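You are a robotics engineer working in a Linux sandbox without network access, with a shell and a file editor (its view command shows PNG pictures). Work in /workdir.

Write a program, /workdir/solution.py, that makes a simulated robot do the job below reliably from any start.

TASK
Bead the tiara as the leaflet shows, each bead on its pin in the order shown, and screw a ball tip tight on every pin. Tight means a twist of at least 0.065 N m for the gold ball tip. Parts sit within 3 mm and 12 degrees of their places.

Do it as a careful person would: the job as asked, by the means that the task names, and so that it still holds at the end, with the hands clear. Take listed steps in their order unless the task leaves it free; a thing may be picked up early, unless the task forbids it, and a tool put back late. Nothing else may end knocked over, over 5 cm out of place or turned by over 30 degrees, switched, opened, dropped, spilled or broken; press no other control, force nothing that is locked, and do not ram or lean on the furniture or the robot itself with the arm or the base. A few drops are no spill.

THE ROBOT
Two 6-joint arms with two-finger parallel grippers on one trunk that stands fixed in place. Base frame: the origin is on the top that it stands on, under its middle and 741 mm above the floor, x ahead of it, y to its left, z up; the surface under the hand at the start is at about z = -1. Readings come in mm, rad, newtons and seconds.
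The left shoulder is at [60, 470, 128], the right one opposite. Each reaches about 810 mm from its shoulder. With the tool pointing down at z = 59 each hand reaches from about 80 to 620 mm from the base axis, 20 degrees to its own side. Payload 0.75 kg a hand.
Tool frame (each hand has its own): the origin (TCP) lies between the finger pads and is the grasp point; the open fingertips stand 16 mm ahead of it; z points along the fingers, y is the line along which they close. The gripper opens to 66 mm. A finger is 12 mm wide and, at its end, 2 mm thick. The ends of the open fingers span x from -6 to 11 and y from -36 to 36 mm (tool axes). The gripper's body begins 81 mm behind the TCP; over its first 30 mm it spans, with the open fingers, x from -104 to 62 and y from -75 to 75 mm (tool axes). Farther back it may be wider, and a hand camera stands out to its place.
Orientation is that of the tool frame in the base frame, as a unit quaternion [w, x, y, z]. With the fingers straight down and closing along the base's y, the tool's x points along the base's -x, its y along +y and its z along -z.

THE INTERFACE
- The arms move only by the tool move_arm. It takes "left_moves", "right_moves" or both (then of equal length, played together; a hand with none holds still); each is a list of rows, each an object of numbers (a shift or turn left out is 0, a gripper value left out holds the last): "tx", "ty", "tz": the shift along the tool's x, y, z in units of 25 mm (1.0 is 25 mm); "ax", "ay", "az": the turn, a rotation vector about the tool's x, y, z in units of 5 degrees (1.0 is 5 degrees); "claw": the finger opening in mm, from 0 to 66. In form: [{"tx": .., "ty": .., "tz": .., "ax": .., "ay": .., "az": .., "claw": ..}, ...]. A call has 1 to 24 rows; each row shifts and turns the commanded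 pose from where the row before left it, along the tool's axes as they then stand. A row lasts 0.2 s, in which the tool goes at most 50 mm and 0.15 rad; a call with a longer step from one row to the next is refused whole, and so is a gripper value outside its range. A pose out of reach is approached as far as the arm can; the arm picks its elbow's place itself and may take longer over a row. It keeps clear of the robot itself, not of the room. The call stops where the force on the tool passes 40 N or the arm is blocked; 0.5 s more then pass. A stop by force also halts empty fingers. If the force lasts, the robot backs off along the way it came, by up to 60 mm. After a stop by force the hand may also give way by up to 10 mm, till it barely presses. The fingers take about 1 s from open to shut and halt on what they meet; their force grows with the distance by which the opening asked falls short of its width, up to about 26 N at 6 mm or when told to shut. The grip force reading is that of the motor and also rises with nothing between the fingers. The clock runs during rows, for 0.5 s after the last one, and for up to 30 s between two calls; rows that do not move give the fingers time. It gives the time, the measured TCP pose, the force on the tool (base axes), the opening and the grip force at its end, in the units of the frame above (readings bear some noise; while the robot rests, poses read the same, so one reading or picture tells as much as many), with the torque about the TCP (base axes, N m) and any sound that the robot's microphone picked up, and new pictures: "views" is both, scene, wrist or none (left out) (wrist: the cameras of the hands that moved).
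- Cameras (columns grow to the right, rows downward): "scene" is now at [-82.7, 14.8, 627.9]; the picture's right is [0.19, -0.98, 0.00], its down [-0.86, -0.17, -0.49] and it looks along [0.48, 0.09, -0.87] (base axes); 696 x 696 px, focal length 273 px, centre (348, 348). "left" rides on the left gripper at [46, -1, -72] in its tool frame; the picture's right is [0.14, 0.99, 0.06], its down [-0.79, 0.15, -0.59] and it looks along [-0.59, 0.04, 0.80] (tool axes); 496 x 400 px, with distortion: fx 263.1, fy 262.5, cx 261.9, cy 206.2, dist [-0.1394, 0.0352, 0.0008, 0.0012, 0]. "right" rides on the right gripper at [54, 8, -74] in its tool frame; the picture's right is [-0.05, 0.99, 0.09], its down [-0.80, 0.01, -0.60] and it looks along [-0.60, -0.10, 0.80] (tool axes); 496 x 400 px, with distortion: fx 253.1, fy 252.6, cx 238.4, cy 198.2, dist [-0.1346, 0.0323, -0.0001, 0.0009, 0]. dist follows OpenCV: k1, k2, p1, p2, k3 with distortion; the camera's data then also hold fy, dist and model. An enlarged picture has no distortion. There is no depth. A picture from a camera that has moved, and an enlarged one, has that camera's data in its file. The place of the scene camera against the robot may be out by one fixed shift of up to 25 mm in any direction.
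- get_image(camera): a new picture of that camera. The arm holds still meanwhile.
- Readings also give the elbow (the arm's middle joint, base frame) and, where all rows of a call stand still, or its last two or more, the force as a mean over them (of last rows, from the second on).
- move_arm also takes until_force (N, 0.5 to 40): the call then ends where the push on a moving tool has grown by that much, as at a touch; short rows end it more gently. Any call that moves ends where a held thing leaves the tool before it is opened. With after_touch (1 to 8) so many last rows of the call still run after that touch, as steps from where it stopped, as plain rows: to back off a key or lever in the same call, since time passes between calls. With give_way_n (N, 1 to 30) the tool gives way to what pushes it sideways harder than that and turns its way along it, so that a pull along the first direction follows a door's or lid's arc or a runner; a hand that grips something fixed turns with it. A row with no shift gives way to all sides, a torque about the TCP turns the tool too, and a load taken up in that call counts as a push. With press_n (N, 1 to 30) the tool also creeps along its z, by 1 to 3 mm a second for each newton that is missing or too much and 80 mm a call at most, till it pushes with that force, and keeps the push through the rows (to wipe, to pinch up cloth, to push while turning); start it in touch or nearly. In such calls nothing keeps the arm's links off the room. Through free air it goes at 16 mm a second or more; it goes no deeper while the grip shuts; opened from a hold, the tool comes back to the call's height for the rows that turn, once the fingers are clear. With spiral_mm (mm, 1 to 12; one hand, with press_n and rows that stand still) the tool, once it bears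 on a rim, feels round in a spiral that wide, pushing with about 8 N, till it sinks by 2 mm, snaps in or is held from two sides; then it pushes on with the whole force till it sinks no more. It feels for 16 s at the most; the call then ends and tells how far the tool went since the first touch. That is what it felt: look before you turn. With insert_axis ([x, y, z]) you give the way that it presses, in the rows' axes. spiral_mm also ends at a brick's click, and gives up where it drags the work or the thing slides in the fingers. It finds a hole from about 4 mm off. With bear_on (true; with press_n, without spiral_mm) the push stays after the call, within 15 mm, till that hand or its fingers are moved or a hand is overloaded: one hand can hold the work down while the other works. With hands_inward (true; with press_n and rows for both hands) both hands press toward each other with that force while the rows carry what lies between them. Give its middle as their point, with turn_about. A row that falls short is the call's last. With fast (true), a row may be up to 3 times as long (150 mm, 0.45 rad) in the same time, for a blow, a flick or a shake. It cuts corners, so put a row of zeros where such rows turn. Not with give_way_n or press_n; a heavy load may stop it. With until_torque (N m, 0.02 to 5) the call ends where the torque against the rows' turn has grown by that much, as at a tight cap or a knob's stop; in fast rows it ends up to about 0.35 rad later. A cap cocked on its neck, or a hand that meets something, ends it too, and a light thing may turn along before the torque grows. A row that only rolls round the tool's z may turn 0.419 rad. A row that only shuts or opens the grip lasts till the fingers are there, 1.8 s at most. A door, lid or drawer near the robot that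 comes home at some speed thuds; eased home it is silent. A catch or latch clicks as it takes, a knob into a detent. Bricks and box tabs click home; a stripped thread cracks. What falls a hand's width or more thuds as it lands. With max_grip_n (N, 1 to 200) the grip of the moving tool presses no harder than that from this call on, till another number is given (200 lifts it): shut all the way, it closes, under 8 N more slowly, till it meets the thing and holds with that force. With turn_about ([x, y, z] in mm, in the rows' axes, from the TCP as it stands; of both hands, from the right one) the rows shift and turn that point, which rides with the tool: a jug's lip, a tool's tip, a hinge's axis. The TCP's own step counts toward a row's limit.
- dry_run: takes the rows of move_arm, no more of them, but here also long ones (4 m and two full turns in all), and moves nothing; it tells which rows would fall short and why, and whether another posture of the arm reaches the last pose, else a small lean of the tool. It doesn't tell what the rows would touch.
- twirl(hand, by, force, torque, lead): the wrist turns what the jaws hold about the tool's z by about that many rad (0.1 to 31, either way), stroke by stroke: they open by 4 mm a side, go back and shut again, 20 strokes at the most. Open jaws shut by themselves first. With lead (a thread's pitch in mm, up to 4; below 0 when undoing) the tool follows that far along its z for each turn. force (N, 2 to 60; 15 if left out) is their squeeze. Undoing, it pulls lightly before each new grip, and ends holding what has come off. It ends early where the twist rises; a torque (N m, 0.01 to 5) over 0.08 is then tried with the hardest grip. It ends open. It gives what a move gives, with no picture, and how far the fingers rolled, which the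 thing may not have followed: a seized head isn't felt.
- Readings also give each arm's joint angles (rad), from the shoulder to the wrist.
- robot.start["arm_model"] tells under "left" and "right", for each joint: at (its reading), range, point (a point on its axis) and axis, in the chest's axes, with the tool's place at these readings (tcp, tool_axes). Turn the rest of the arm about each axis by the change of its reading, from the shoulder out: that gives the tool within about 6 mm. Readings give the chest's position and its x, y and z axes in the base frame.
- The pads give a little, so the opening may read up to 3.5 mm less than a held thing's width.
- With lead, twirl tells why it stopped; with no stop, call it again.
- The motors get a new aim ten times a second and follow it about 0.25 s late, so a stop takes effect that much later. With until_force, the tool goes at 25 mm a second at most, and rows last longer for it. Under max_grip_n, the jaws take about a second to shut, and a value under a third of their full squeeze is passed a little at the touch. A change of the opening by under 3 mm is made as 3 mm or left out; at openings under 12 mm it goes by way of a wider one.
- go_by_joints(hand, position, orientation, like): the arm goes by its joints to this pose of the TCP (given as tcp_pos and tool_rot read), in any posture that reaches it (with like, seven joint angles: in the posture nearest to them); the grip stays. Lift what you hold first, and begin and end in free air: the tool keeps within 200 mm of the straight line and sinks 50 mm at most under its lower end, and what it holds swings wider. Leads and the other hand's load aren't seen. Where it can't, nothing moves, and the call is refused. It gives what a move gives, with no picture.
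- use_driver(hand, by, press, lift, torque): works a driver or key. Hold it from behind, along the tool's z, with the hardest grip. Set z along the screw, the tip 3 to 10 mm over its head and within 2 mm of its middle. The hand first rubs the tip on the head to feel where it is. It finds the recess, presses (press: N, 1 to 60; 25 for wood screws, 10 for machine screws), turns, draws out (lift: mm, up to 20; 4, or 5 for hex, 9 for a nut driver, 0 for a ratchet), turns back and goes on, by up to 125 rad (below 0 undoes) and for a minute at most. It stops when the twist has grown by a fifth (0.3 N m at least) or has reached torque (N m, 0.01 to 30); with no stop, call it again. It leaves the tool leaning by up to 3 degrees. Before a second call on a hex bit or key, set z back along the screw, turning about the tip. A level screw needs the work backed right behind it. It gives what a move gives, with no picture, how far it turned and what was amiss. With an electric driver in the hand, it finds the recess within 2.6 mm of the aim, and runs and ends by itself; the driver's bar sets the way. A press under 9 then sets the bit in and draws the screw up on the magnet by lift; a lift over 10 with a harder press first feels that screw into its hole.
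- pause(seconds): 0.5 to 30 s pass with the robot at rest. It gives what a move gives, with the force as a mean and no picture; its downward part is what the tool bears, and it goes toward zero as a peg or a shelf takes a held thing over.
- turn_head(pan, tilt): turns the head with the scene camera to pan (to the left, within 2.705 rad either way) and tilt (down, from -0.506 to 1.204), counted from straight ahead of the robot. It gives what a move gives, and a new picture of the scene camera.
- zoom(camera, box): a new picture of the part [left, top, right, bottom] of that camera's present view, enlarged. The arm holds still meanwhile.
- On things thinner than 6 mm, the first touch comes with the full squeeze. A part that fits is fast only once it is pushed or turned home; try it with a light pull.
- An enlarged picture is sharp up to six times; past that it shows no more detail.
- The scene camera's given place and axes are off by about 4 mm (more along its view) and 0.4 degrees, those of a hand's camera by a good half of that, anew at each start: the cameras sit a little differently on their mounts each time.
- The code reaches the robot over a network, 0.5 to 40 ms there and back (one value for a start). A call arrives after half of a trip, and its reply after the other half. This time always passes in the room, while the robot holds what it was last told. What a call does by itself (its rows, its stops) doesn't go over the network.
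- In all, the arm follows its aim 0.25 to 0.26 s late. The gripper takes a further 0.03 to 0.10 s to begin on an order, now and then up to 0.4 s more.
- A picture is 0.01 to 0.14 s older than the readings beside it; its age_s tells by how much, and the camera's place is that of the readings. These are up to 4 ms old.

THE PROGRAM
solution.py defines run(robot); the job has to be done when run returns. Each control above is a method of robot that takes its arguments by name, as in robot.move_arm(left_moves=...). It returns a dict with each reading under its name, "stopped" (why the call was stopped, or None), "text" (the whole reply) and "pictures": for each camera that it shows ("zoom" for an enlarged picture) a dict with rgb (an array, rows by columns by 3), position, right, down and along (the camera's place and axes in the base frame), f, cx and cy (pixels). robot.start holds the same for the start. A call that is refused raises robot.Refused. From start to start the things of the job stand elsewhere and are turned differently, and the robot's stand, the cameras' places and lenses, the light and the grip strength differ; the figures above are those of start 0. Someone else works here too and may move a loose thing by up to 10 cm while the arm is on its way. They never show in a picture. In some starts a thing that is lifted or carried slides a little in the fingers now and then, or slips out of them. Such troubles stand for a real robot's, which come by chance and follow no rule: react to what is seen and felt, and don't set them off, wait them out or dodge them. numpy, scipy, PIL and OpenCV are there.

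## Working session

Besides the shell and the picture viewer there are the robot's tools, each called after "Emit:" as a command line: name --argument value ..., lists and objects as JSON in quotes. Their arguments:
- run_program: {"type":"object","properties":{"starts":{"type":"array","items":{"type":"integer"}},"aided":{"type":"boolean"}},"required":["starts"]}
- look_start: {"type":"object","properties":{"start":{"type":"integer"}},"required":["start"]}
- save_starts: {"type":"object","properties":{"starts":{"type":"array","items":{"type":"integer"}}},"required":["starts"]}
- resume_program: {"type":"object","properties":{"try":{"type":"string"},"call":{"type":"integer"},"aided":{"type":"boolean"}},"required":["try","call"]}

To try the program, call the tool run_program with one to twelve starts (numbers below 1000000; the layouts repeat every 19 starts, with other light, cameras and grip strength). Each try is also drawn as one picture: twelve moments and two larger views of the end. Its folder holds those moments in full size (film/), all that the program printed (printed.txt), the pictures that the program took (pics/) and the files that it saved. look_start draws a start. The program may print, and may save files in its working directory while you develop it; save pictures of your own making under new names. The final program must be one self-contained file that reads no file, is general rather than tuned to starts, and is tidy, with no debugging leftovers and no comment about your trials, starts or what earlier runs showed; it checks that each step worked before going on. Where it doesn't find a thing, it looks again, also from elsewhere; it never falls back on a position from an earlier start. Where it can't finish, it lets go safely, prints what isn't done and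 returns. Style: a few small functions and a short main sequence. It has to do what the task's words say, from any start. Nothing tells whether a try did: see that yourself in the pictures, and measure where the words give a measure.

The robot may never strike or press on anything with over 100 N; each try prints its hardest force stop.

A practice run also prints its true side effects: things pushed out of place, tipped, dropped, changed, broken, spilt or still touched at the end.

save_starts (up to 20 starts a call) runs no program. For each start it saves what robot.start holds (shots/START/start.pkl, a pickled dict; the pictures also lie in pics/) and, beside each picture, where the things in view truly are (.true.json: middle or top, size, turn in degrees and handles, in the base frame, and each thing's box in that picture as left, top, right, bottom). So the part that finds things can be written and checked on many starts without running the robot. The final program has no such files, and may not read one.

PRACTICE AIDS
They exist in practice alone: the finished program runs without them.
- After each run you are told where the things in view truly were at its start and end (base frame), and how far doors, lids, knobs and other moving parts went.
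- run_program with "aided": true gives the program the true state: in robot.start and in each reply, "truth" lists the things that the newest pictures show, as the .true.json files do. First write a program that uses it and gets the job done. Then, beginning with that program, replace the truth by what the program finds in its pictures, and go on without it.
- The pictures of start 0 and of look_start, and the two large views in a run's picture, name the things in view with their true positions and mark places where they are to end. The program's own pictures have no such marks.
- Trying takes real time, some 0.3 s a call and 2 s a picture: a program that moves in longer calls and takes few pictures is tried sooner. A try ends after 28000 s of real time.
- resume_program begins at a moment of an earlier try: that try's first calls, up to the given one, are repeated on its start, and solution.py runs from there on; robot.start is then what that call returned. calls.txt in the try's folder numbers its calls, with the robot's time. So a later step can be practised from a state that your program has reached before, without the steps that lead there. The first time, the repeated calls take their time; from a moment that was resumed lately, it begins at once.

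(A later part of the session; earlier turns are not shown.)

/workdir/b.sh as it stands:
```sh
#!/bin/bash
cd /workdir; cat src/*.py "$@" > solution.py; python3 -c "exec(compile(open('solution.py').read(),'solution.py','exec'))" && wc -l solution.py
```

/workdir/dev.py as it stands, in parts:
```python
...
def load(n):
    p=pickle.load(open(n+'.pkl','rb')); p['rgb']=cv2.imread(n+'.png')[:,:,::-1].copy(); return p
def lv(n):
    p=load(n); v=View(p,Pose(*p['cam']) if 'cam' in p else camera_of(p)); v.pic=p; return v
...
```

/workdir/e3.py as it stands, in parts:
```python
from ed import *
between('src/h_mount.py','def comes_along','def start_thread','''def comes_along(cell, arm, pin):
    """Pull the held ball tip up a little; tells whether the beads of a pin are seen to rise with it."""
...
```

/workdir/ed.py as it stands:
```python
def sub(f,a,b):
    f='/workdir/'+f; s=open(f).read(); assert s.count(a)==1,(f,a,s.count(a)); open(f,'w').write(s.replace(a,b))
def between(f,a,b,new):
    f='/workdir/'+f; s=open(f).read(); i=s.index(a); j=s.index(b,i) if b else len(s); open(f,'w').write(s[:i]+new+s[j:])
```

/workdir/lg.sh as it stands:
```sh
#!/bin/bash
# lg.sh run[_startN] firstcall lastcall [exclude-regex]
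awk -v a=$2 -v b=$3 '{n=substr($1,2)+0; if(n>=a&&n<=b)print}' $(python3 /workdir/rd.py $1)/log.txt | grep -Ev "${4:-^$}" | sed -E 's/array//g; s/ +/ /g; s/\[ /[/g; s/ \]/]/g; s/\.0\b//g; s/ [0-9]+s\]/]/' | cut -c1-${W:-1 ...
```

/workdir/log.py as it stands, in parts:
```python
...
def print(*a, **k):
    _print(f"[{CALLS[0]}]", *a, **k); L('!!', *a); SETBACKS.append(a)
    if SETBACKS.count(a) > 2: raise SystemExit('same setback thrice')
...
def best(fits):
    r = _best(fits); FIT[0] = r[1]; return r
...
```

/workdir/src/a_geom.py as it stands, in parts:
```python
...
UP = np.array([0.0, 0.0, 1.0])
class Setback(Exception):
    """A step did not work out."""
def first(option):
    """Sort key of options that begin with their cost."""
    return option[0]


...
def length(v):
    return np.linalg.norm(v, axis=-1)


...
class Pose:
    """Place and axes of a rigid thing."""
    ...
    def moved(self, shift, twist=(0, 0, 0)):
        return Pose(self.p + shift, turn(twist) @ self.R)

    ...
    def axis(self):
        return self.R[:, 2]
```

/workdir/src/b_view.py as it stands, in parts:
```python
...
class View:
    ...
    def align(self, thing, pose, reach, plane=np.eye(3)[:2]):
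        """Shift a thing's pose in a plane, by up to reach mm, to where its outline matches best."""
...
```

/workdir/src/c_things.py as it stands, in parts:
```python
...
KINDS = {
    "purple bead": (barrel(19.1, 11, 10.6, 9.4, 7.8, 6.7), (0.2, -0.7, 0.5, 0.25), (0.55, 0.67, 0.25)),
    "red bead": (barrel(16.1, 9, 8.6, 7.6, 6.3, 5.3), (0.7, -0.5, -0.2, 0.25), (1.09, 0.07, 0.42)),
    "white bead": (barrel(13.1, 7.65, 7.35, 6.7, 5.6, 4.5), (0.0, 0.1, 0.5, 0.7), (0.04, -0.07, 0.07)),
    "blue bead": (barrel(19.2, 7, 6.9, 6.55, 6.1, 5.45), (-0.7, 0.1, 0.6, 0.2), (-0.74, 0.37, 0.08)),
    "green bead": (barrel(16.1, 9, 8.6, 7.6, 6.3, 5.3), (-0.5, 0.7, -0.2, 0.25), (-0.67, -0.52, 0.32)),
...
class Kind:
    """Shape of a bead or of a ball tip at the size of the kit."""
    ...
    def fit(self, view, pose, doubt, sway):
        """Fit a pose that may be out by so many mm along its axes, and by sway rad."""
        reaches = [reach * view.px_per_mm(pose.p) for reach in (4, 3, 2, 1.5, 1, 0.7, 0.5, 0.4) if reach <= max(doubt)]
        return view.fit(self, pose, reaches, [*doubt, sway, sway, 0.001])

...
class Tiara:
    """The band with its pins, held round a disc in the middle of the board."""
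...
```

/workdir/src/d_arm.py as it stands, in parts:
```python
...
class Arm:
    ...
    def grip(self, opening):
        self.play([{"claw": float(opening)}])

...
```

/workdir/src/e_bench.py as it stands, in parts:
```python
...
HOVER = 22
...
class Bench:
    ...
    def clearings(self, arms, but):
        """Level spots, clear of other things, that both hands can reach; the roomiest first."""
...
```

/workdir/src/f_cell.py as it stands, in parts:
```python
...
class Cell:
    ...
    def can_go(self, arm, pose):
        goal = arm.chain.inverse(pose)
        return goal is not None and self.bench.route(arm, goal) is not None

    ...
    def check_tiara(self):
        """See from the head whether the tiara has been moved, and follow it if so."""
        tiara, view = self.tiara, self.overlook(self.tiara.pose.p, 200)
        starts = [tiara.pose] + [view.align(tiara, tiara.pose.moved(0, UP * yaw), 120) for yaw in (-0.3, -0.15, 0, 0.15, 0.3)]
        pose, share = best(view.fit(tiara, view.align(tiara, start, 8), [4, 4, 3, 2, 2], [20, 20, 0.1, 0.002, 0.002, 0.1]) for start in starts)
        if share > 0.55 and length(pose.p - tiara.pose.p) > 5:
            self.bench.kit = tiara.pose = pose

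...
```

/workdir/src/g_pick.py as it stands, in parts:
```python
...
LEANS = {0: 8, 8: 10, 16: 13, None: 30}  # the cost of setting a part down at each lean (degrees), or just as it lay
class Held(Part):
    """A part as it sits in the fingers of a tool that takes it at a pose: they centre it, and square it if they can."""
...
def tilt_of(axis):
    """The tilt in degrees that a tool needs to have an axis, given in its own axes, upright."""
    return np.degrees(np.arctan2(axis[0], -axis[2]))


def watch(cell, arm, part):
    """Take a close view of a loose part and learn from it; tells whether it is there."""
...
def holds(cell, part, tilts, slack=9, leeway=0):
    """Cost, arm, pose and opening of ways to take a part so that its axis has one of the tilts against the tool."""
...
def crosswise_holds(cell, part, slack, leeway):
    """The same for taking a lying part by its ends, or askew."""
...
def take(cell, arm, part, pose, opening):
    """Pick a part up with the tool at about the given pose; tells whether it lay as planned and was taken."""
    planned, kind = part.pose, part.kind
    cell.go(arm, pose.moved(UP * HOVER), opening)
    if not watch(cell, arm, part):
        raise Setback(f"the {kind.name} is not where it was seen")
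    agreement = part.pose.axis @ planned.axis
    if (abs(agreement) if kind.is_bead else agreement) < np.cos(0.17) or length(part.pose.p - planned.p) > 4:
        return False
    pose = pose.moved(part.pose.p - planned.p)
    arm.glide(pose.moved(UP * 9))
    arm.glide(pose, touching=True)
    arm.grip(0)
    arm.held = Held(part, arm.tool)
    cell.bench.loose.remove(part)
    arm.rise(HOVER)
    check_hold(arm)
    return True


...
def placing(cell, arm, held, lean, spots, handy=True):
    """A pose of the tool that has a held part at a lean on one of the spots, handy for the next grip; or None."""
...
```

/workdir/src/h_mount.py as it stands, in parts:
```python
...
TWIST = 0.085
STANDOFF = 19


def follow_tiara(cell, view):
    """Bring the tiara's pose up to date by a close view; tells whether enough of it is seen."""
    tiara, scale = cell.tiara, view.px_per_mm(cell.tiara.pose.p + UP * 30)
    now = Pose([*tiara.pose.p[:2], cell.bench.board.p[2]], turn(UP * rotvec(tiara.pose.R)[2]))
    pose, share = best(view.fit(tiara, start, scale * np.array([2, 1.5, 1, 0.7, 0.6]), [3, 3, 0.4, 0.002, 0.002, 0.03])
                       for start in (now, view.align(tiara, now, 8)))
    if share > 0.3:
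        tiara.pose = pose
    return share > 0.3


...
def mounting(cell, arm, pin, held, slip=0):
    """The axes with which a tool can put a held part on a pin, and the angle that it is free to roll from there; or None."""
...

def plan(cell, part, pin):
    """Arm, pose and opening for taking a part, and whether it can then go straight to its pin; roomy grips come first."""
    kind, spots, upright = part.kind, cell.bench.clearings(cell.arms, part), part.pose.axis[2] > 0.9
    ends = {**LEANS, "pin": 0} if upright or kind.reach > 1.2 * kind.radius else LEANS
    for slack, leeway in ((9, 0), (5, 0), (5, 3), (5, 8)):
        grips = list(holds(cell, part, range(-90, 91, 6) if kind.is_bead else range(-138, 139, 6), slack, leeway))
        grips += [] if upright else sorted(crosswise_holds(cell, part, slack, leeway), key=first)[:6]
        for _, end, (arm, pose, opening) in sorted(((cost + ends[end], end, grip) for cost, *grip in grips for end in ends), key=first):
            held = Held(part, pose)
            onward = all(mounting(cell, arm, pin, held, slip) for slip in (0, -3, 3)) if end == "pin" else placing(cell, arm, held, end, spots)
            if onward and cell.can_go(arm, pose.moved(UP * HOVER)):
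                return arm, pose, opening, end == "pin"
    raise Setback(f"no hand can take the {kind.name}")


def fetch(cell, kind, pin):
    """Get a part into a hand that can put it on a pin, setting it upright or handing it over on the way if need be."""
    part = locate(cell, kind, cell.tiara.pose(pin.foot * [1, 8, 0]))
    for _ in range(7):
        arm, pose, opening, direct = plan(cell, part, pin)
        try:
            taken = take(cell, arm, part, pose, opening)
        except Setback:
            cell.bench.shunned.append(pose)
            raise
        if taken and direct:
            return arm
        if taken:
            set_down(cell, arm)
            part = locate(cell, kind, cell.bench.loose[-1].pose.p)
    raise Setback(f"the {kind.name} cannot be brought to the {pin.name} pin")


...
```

```bash
cd /workdir && python3 - <<'E'
from ed import *
sub('src/h_mount.py',"[3, 3, 0.4, 0.002, 0.002, 0.03]","[3, 3, 1.2, 0.002, 0.002, 0.03]")
between('src/h_mount.py','def plan(','def fetch(','''def plan(cell, part, pin):
    """Arm, pose and opening for taking a part, and whether it can then go straight to its pin; roomy grips come first."""
    kind, spots, upright = part.kind, cell.bench.clearings(cell.arms, part), part.pose.axis[2] > 0.9
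    for slack, leeway in ((9, 0), (5, 0), (5, 3), (5, 8)):
        grips = list(holds(cell, part, range(-90, 91, 6) if kind.is_bead else range(-138, 139, 6), slack, leeway))
        grips += [] if upright else sorted(crosswise_holds(cell, part, slack, leeway), key=first)[:6]
        ways = [(cost + LEANS[lean], lean, grip) for cost, *grip in grips for lean in LEANS]
        if upright or kind.reach > 1.2 * kind.radius:
            ways += [(cost + np.interp(tilt_of(Held(part, grip[1]).pose.axis), *POOR_SIGHT), "pin", grip) for cost, *grip in grips]
        for _, end, (arm, pose, opening) in sorted(ways, key=first):
            held = Held(part, pose)
            onward = all(mounting(cell, arm, pin, held, slip) for slip in (0, -3, 3)) if end == "pin" else placing(cell, arm, held, end, spots)
            if onward and cell.can_go(arm, pose.moved(UP * HOVER)):
                return arm, pose, opening, end == "pin"
    raise Setback(f"no hand can take the {kind.name}")


''')
sub('src/h_mount.py',"STANDOFF = 19\n","STANDOFF = 19\nPOOR_SIGHT = (-90, -25, 25, 90), (45, 0, 0, 12)  # tilts of the tool, and the cost of the view that each gives of a pin\n")
E
for x in "36.54 250 285" "36.52 585 615" "35.38 715 760" ; do echo "== $x"; W=130 ./lg.sh $x 'survey|slide False'; done; cat src/e_bench.py
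```

```text
== 36.54 250 285
[250 v76] top None 0.14 None
[252 v77] learn blue 0.72 [-1.4 -221.4 4.8] lean 87 az 120 lead 0.51 true[-3.6 0.4 0.2] tilt 90 yaw 30
[254 v78] learn blue 0.82 [-1.2 -221. 4.7] lean 90 az 119 lead 1.09 true[-3.8 0. 0.3] tilt 90 yaw 30
[254 v78] plan right tilt 36 phi -54 open 18 direct 
[256 v79] learn blue 0.87 [-1.5 -220.3 4.4] lean 91 az 119 lead 1.83 true[-3.5 -0.7 0.6] tilt 90 yaw 30
[260 v79] take True (([3.9, 0. , 12.2]), 11.5, 24.1)
[260 v79] !! blue bead for the right outer pin: there is no free way for the right arm
[263 v80] held 0.95 [3.2 -0.1 11.7] moved [-0.6 -0.1 -0.5] lean 1 az 14 true[-2.3 0.5 -0.6] tilt 1 yaw -9
[267 v80] set down [209.9 -79.9 20.3] lean 1 az 42
[277 v88] top None 0.17 None
[279 v89] top None 0.14 None
[281 v90] learn blue 0.73 [209.1 -79.5 19.8] lean 0 az 0 lead 0.46 true[-2.1 0.5 -1.8] tilt 0 yaw -8
[283 v91] learn blue 0.79 [209.4 -79.2 19.1] lean 0 az 0 lead 1.32 true[-2.4 0.2 -1.1] tilt 0 yaw -8
[283 v91] plan right tilt 0 phi 0 open 22 direct 
[285 v92] learn blue 0.63 [209.4 -78.9 19.3] lean 0 az 0 lead 2.05 true[-2.4 -0.1 -1.3] tilt 0 yaw -8
== 36.52 585 615
[586 v136] STEP ball tip left outer
[589 v137] learn ball 0.75 [427.8 164.9 -0.8] lean 85 az -2 lead 0.38 true[-0.8 3.1 -2.2] tilt 84 yaw 86
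[591 v138] learn ball 0.86 [427.2 165. -0.2] lean 84 az -2 lead 0.93 true[-0.2 3. -2.8] tilt 84 yaw 86
[591 v138] plan left tilt 24 phi -60 open 24 stage 
[593 v139] NO FIT 0.07
[593 v139] learn ball 0.33 [413.4 162.5 14.7] lean 0 az 0 lead 0.20 None
[593 v139] take False False
[593 v139] plan left tilt 0 phi 0 open 24 direct 
[595 v140] NOT SEEN ball tip [413.43 162.51 14.69] None
[595 v140] !! ball tip for the left outer pin: the ball tip is not where it was seen
[605 v148] learn ball 0.72 [511.1 150.7 -0.7] lean 85 az -32 lead 0.45 true[-1.1 3.3 -2.3] tilt 84 yaw 42
[607 v149] learn ball 0.73 [510.7 150.6 -0.9] lean 85 az -32 lead 0.84 true[-0.7 3.4 -2.1] tilt 84 yaw 42
[607 v149] plan left tilt -29 phi -114 open 20 stage 
[609 v150] learn ball 0.73 [510.4 150.4 -0.5] lean 85 az -33 lead 1.28 true[-0.4 3.6 -2.5] tilt 84 yaw 42
[613 v150] take True (([4.1, -0. , 10.3]), 13.2, 32.9)
== 35.38 715 760
[717 v158] stroke 269/270 drift [-0.2 -1.4 -0.2] w 13 F [0.4, -0.9, 0] T 0.01
[720 v159] top (([2.1, 0.9, -0.]), 'in tool', ([-0.2, -1.3, 10.5])) 0.75 true[2.7 1. 1.3] tilt 0 yaw -23
[723 v159] stroke 269/270 drift [-0.4 -0.5 -0.8] w 13 F [3.4, -3.2, -0.4] T 0.02
[726 v160] top (([0.3, 0.5, -0.]), 'in tool', ([1.4, -0.7, 9.7])) 0.75 true[0.6 1.1 0.9] tilt 0 yaw 69
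[728 v160] stroke 269/270 drift [-1.5 -1. -0.] w 13 F [-0.1, -1.6, 0.2] T 0.02
[731 v161] top (([-0.3, 0.8, -0.]), 'in tool', ([0.6, -0.9, 10.2])) 0.69 true[0.3 1.6 0.1] tilt 0 yaw 159
[733 v161] stroke 71/270 STOP drift [0. -1.2 0.4] w 13 F [1.2, -0.3, -1.1] T -0.02
[736 v162] top (([-1.8, -0.6, -0.]), 'in tool', ([-0.3, 1.2, 10.7])) 0.70 true[-1.4 -0.2 0.1] tilt 0 yaw 92
[741 v162] reply: left joints allow a turn about the tool's z of: [4.014, -2.094] | stopped in row 6 (left hand): the held thing l
[741 v162] !! ball tip for the left outer pin: the left arm was stopped in row 6 (left hand): the held thing left the tool; the co
[753 v170] top (([4.6, -1.8, -0.]), 'in tool', ([-3.8, 0.3, 69.7])) 0.87 true[5.4 -0.6 0.1] tilt 0 yaw 91
[755 v171] top (([4.6, -1.7, -0.]), 'in tool', ([1.4, -3.9, 31.6])) 0.80 true[5.4 -0.6 0.1] tilt 0 yaw 91
[759 v172] top (([0.3, 0. , -0.]), 'in tool', ([1.4, -1.1, 7.7])) 0.68 true[0.7 1.1 0.1] tilt 0 yaw 91


# ---------------------------------------------------------------- the bench and ways through it

HOVER = 22
SPARE = 0.08
SPINS = np.array([turn(UP * np.radians(spin)) for spin in range(0, 360, 15)])


class Bench:
    """What stands on the table, and where a hand may go among it."""

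    PEGS = np.array(list(product((-101, -41, 19), (-236, -181, -126, 126, 181, 236), [4])))
    CLIPS = np.array([-68 * level(131), -68 * level(-131)]) + UP * 19
    MOUNTS = np.array([[0, 0, 50, 56]] + [[60, y, top, radius] for y in (470, -470) for top, radius in ((170, 75), (120, 112))])

    def __init__(self):
        self.tiara, self.leaflet, self.loose = Tiara(), Leaflet(), []
        self.kit, self.home, self.shunned = self.tiara.pose, self.tiara.pose, []

    @property
    def board(self):
        """The board lies as the kit was found, and slides along with the tiara."""
        return Pose([*self.tiara.pose.p[:2], self.kit.p[2]], self.kit.R)

    def slabs(self, points):
        """For table, board, disc and band: how far points lie outside each, and how far above it."""
        x, y, z = np.moveaxis(self.board.inverse()(points) / self.tiara.size, -1, 0)
        r = np.hypot(x, y)
        outside = [r * 0 - 1e3, np.maximum(abs(x + 23.5) - 120.5, abs(y) - 282), r - 66, np.maximum(abs(r - 68) - 2.5, x - 48)]
        return np.array(outside) * self.tiara.size, np.array([z + 11.5, z, z - 12, z - 15]) * self.tiara.size

    def floor(self, point):
        """The point under a point on which a thing would come to rest."""
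        outside, above = self.slabs(point)
        return point - UP * above[:3][outside[:3] < 0].min()

    def is_open(self, point):
        """Whether a loose part can lie at a point: not in the band, its clips or a fixture, nor on the robot's own mounts."""
        taken = min(self.slabs(point)[0][3], *length(self.board(self.CLIPS * self.tiara.size) - point) - 7, self.fixtures(point[None]).min()) < 4
        return point[0] > -20 and not taken and (length(self.MOUNTS[:, :2] - point[:2]) > 0.9 * self.MOUNTS[:, 3]).all()

    def columns(self, but):
        """Top middle and radius of each upright round obstacle."""
        tiara, size = self.tiara, self.tiara.size
        found = [[*top, 1.5] for top in self.board(self.PEGS * size)] + [[*top, 9] for top in self.board(self.CLIPS * size)]
        found += [[*part.pose.p + UP * part.kind.reach, part.kind.reach + 1] for part in self.loose if part is not but]
        for pin in tiara.pins:
            found += [[*tiara.pose(pin.foot * size), 5]] + [[*tiara.end(pin), 4]] * (pin is not but)
            found += [[*tiara.seat(pin, i) + UP * kind.height * 0.4, kind.radius] for i, kind in enumerate(pin.stack) if pin is not but]
        return np.vstack([found, self.MOUNTS])

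    def clearings(self, arms, but):
        """Level spots, clear of other things, that both hands can reach; the roomiest first."""
        columns, found = self.columns(but), []
        for point in product(range(110, 420, 20), range(-120, 121, 20), [0]):
            spot = self.floor(np.array(point, float))
            ground = [self.floor(spot + 14 * level(a))[2] for a in range(0, 360, 45)]
            room = min((length(columns[:, :2] - spot[:2]) - columns[:, 3]).min(), self.gaps(spot[None] + UP * 20, columns)[4, 0] - 70)
            reached = all(length(spot + UP * 240 - arm.chain.shoulder) < 585 for arm in arms)
            if reached and room > 22 and np.ptp(ground) < 1 and self.slabs(spot)[0][3] > 14:
                found.append((min(room, 45) + 0.5 * spot[2] - 0.05 * length(spot - self.tiara.pose.p), spot))
        return [spot for _, spot in sorted(found, key=lambda item: -item[0])]

    def fixtures(self, points):
        """The distance of points from the walls, from the wall lamp and from the things at the table's left end."""
        x, y, z = self.home.inverse()(points).T
        lamp = length(np.c_[np.minimum(x - 222, 0), y - 354, z - 238]) - 75
        return np.array([np.minimum(y + 675, 365 - x), lamp, np.maximum(550 - y, z - 75)])

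    def gaps(self, points, columns):
        """The distance of each point from each obstacle."""
        outside, above = self.slabs(points)
        x, y, z = self.leaflet.pose.inverse()(points).T
        card = np.maximum.reduce([(z * Leaflet.lean - x) * 0.86 - 4, abs(y) - Leaflet.half_width - 4, z - Leaflet.height - 4])
        pole = np.hypot(points[:, 0] + 0.13 * points[:, 2], points[:, 1]) - 42
        near = columns[length(columns[:, :2] - points[:, :2].mean(0)) < 220 + columns[:, 3]]
        beside = np.hypot(points[:, 0] - near[:, :1], points[:, 1] - near[:, 1:2]) - near[:, 3:]
        return np.vstack([np.maximum(outside, above), card, self.fixtures(points), pole, np.maximum(beside, points[:, 2] - near[:, 2:3])])

    def room(self, arm, pose):
        cloud, margin = arm.cloud(arm.opening)
        return (self.gaps(pose(cloud), self.columns(None)) - margin).min()

    def stances(self, arm, site, tilt, point, opening, but=None, rise=HOVER, leeway=0):
        """Cost and pose of each way to have a site at a point of the tool, tilted against the site's axis; best first."""
        poses = [Pose(site.p - R @ point, R) for R in site.R @ SPINS @ pointing_down(0, tilt) if R[2, 2] < -0.45 and abs(R[2, 1]) < 0.3]
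        poses = [pose for pose in poses if not any(length(pose.p - bad.p) < 6 and length(rotvec(pose.R @ bad.R.T)) < 0.15 for bad in self.shunned)]
        if not poses:
            return []
        (cloud, margin), columns, found = arm.cloud(opening), self.columns(but), []
        sight = np.linspace(point, arm.eye.p, 16)[1:]
        for pose in poses:
            gaps = (self.gaps(pose(cloud), columns) - margin).min(1)
            q = arm.chain.inverse(pose, SPARE) if gaps.min() > -leeway else None
            if q is not None and arm.chain.inverse(pose.moved(UP * rise), SPARE) is not None:
                strain = 0.1 * q[5] ** 2 + 0.3 * q[3] ** 2 + 3 * np.exp(-3 * q[2]) + 10 * abs(pose.R[2, 1])
                hidden = max(6 - self.gaps(pose(sight), columns).min(), 0)
                found.append((3 * np.exp(-gaps / 5).sum() + 10 * max(-gaps.min(), 0) + strain + hidden, pose))
        return sorted(found, key=first)

    def shortfall(self, arm, path):
        """By how much hand or elbow come too near to anything along a list of joint angles; more room is asked far from both ends."""
        (cloud, margin), columns = arm.cloud(arm.opening, laden=True), self.columns(None)
        steps = [q for a, b in zip(path, path[1:]) for q in np.linspace(a, b, 2 + int(abs(b - a).max() / 0.03))]
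        hands = [arm.chain.pose(q)(cloud) for q in steps]
        gaps = np.array([(self.gaps(hand, columns) - margin).min() for hand in hands])
        out, back = (0.2 * np.array([length(hand - hands[end]).mean() for hand in hands]) + min(gaps[end], 2) - 2 for end in (0, -1))
        elbow = self.fixtures(np.array([arm.chain.elbow(q) for q in steps])).min(0)
        return max((np.minimum(np.minimum(out, back), 10) - gaps).max(), min(elbow[0], 90) - elbow.min())

    def route(self, arm, goal):
        """Joint angles that lead to a goal, as low over the table as is safe; or None."""
        plain = product([[]] + [[q] for q in arm.waypoints], sorted(product((0, 25, 55, 100, 160), repeat=2), key=sum))
        picks, tried = np.random.default_rng(0).integers(3, size=(25, 6)), []
        for via, rises in [*plain, *(([np.choose(pick, [arm.q, q, goal])], (0, 55)) for pick in picks for q in arm.waypoints)]:
            path = [arm.raised(arm.q, rises[0]), *via, arm.raised(goal, rises[1]), goal]
            tried.append((self.shortfall(arm, [arm.q] + path), path))
            if tried[-1][0] <= 0:
                break
        shortfall, path = min(tried, key=first)
        return path if shortfall < 8 else None
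```

```bash
cd /workdir && python3 - <<'E'
from ed import *
sub('src/g_pick.py',"""    if not watch(cell, arm, part):
        raise""","""    if not watch(cell, arm, part) or length(part.pose.p - planned.p) > 10:
        raise""")
E
cat > t1.py <<'E'
from col import *
from multiprocessing import Pool
def one(d):
    last=None; out=[]
    for f in sorted(glob.glob(d+'/v???_*.pkl')):
        p=pickle.load(open(f,'rb'))
        if 'tiara' in p: last=p['tiara']; continue
        if last is None or abs(p['point'][2])<1e-9: continue
        v=lv(f[:-4]); T=last; t=Tiara(); t.pose=Pose(p['point'],T[1]); t.size=T[2]; K={n:Kind(n,T[2]) for n in KINDS}
        for pin,st in zip(t.pins,T[3]): pin.stack=[K[n] for n in st]
        starts=[t.pose]+[v.align(t,t.pose.moved(0,UP*y),120) for y in (-.3,-.15,0,.15,.3)]
        pose,s=best(v.fit(t,v.align(t,st,8),[4,4,3,2,2],[20,20,.1,.002,.002,.1]) for st in starts)
        out.append(f"{s:.2f}/{length(pose.p-t.pose.p):.0f}")
    return os.path.basename(d),out
for d,o in Pool(2).map(one,sorted(glob.glob('runs/03[4-6]*'))): print(d,*o)
E
time python3 t1.py
```

```text
034_start40 0.79/0 0.79/3 0.84/1
034_start55 0.76/0 0.76/1 0.75/1 0.76/1 0.75/1 0.74/1 0.73/1 0.74/1
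034_start56 0.76/0
035_start38 0.79/0 0.76/4
035_start39 0.80/0
035_start41 0.75/0
035_start42 0.78/0 0.74/1
035_start44 0.80/0
035_start75 0.74/0 0.72/0 0.73/0 0.72/0 0.73/0 0.73/0 0.72/0 0.73/0
036_start43 0.80/0 0.53/4 0.29/6 0.28/3 0.28/5 0.27/3 0.27/5 0.27/3
036_start46 0.77/0 0.78/1
036_start47 0.75/0 0.74/2
036_start48 0.85/0 0.82/1 0.83/2 0.82/1
036_start49 0.73/0
036_start50 0.84/0
036_start52 0.71/0 0.74/0
036_start53 0.74/0
036_start54 0.83/0 0.82/1 0.80/2 0.80/2
036_start74 0.72/0
036_start94 0.77/0 0.72/6 0.81/2
real	0m23.797s
user	0m42.993s
sys	0m1.969s
```

```bash
cd /workdir && python3 - <<'E'
from ed import *
sub('src/f_cell.py',"""        if share > 0.55 and length(pose.p - tiara.pose.p) > 5:""","""        if share < 0.42:
            raise Setback("the tiara is not seen standing on its board")
        if share > 0.55 and length(pose.p - tiara.pose.p) > 5:""")
E
./b.sh dbg.py log.py; for n in 0 5 8 10 16; do timeout 400 python3 sim.py $n 2>&1 | tail -3 | cut -c1-400; done
```

```text
1595 solution.py
== layout 0 [357.02  44.61   9.68] 1.01 16 61
purp:R0(15) | blue:L42(6) | red :L-6(10) | red :R0(5) | blue:R48(7) down[250,-20,10;8] L0(15) | whit:L-18(11) | whit:<sf-6,4> L24(18) | whit:L0(13) | red :R-0(13) | blue:L42(2) | ball:L0(11) arc75 | ball:R0(13) arc75 | ball:R0(13) arc270 | ball:R6(9) down[350,20,20;0] L0(2) arc270 | ball:R-0(13) down[350,20,20;0] L-0(2) arc270
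time 30
== layout 5 [342.66  49.77   7.  ] 1.03 17 52
purp:R0(15) | blue:L42(6) | red :L-0(11) | red :R0(14) | blue:R42(6) | whit:R-0(13) | whit:L0(11) | whit:L0(13) | red :L-0(16) | blue:R54(10) | ball:L0(13) arc75 | ball:R0(13) arc75 | ball:R0(13) arc270 | ball:L0(13) arc270 | ball:R0(6) arc270
time 24
== layout 8 [319.79  32.85   8.65] 0.99 16 45
purp:L0(14) | blue:L36(4) | red :L0(13) | red :R0(13) | blue:R-54(0) down[310,40,21;0] L-0(9) | whit:R0(13) | whit:L0(12) | whit:L0(13) | red :L0(13) | blue:RX66(12) down[310,40,19;90] L-60(1) down[350,20,21;0] L-0(13) | ball:L0(13) arc60 | ball:R0(13) arc60 | ball:R0(13) arc270 | ball:L0(13) arc255 | ball:R0(13) arc270
time 32
== layout 10 [318.08   5.41   0.61] 0.94 17 51
purp:R0(13) | blue:L42(7) | red :R0(12) | red :R0(3) | blue:R-66(6) down[330,20,21;8] R0(15) | whit:R6(10) | whit:<sf-15,4> R6(14) | whit:L0(12) | red :R0(12) | blue:L48(5) | ball:L0(14) arc75 | ball:R0(12) arc75 | ball:R0(9) arc270 | ball:L-0(16) arc270 | ball:L0(12) arc270
time 27
== layout 16 [319.36 -33.03   8.96] 0.96 16 47
purp:L0(20) | blue:<sf-7,4> L36(7) <sf-15,4> | red :L-0(13) | red :R0(13) | blue:R42(8) | whit:R0(13) | whit:R0(12) | whit:L0(12) | red :R0(13) | blue:R48(5) | ball:L0(12) arc60 | ball:R-0(10) arc60 | ball:R-0(13) arc270 | ball:L0(8) arc270 | ball:L-24(12) down[310,-40,19;0] R-0(9) arc270
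time 30
```

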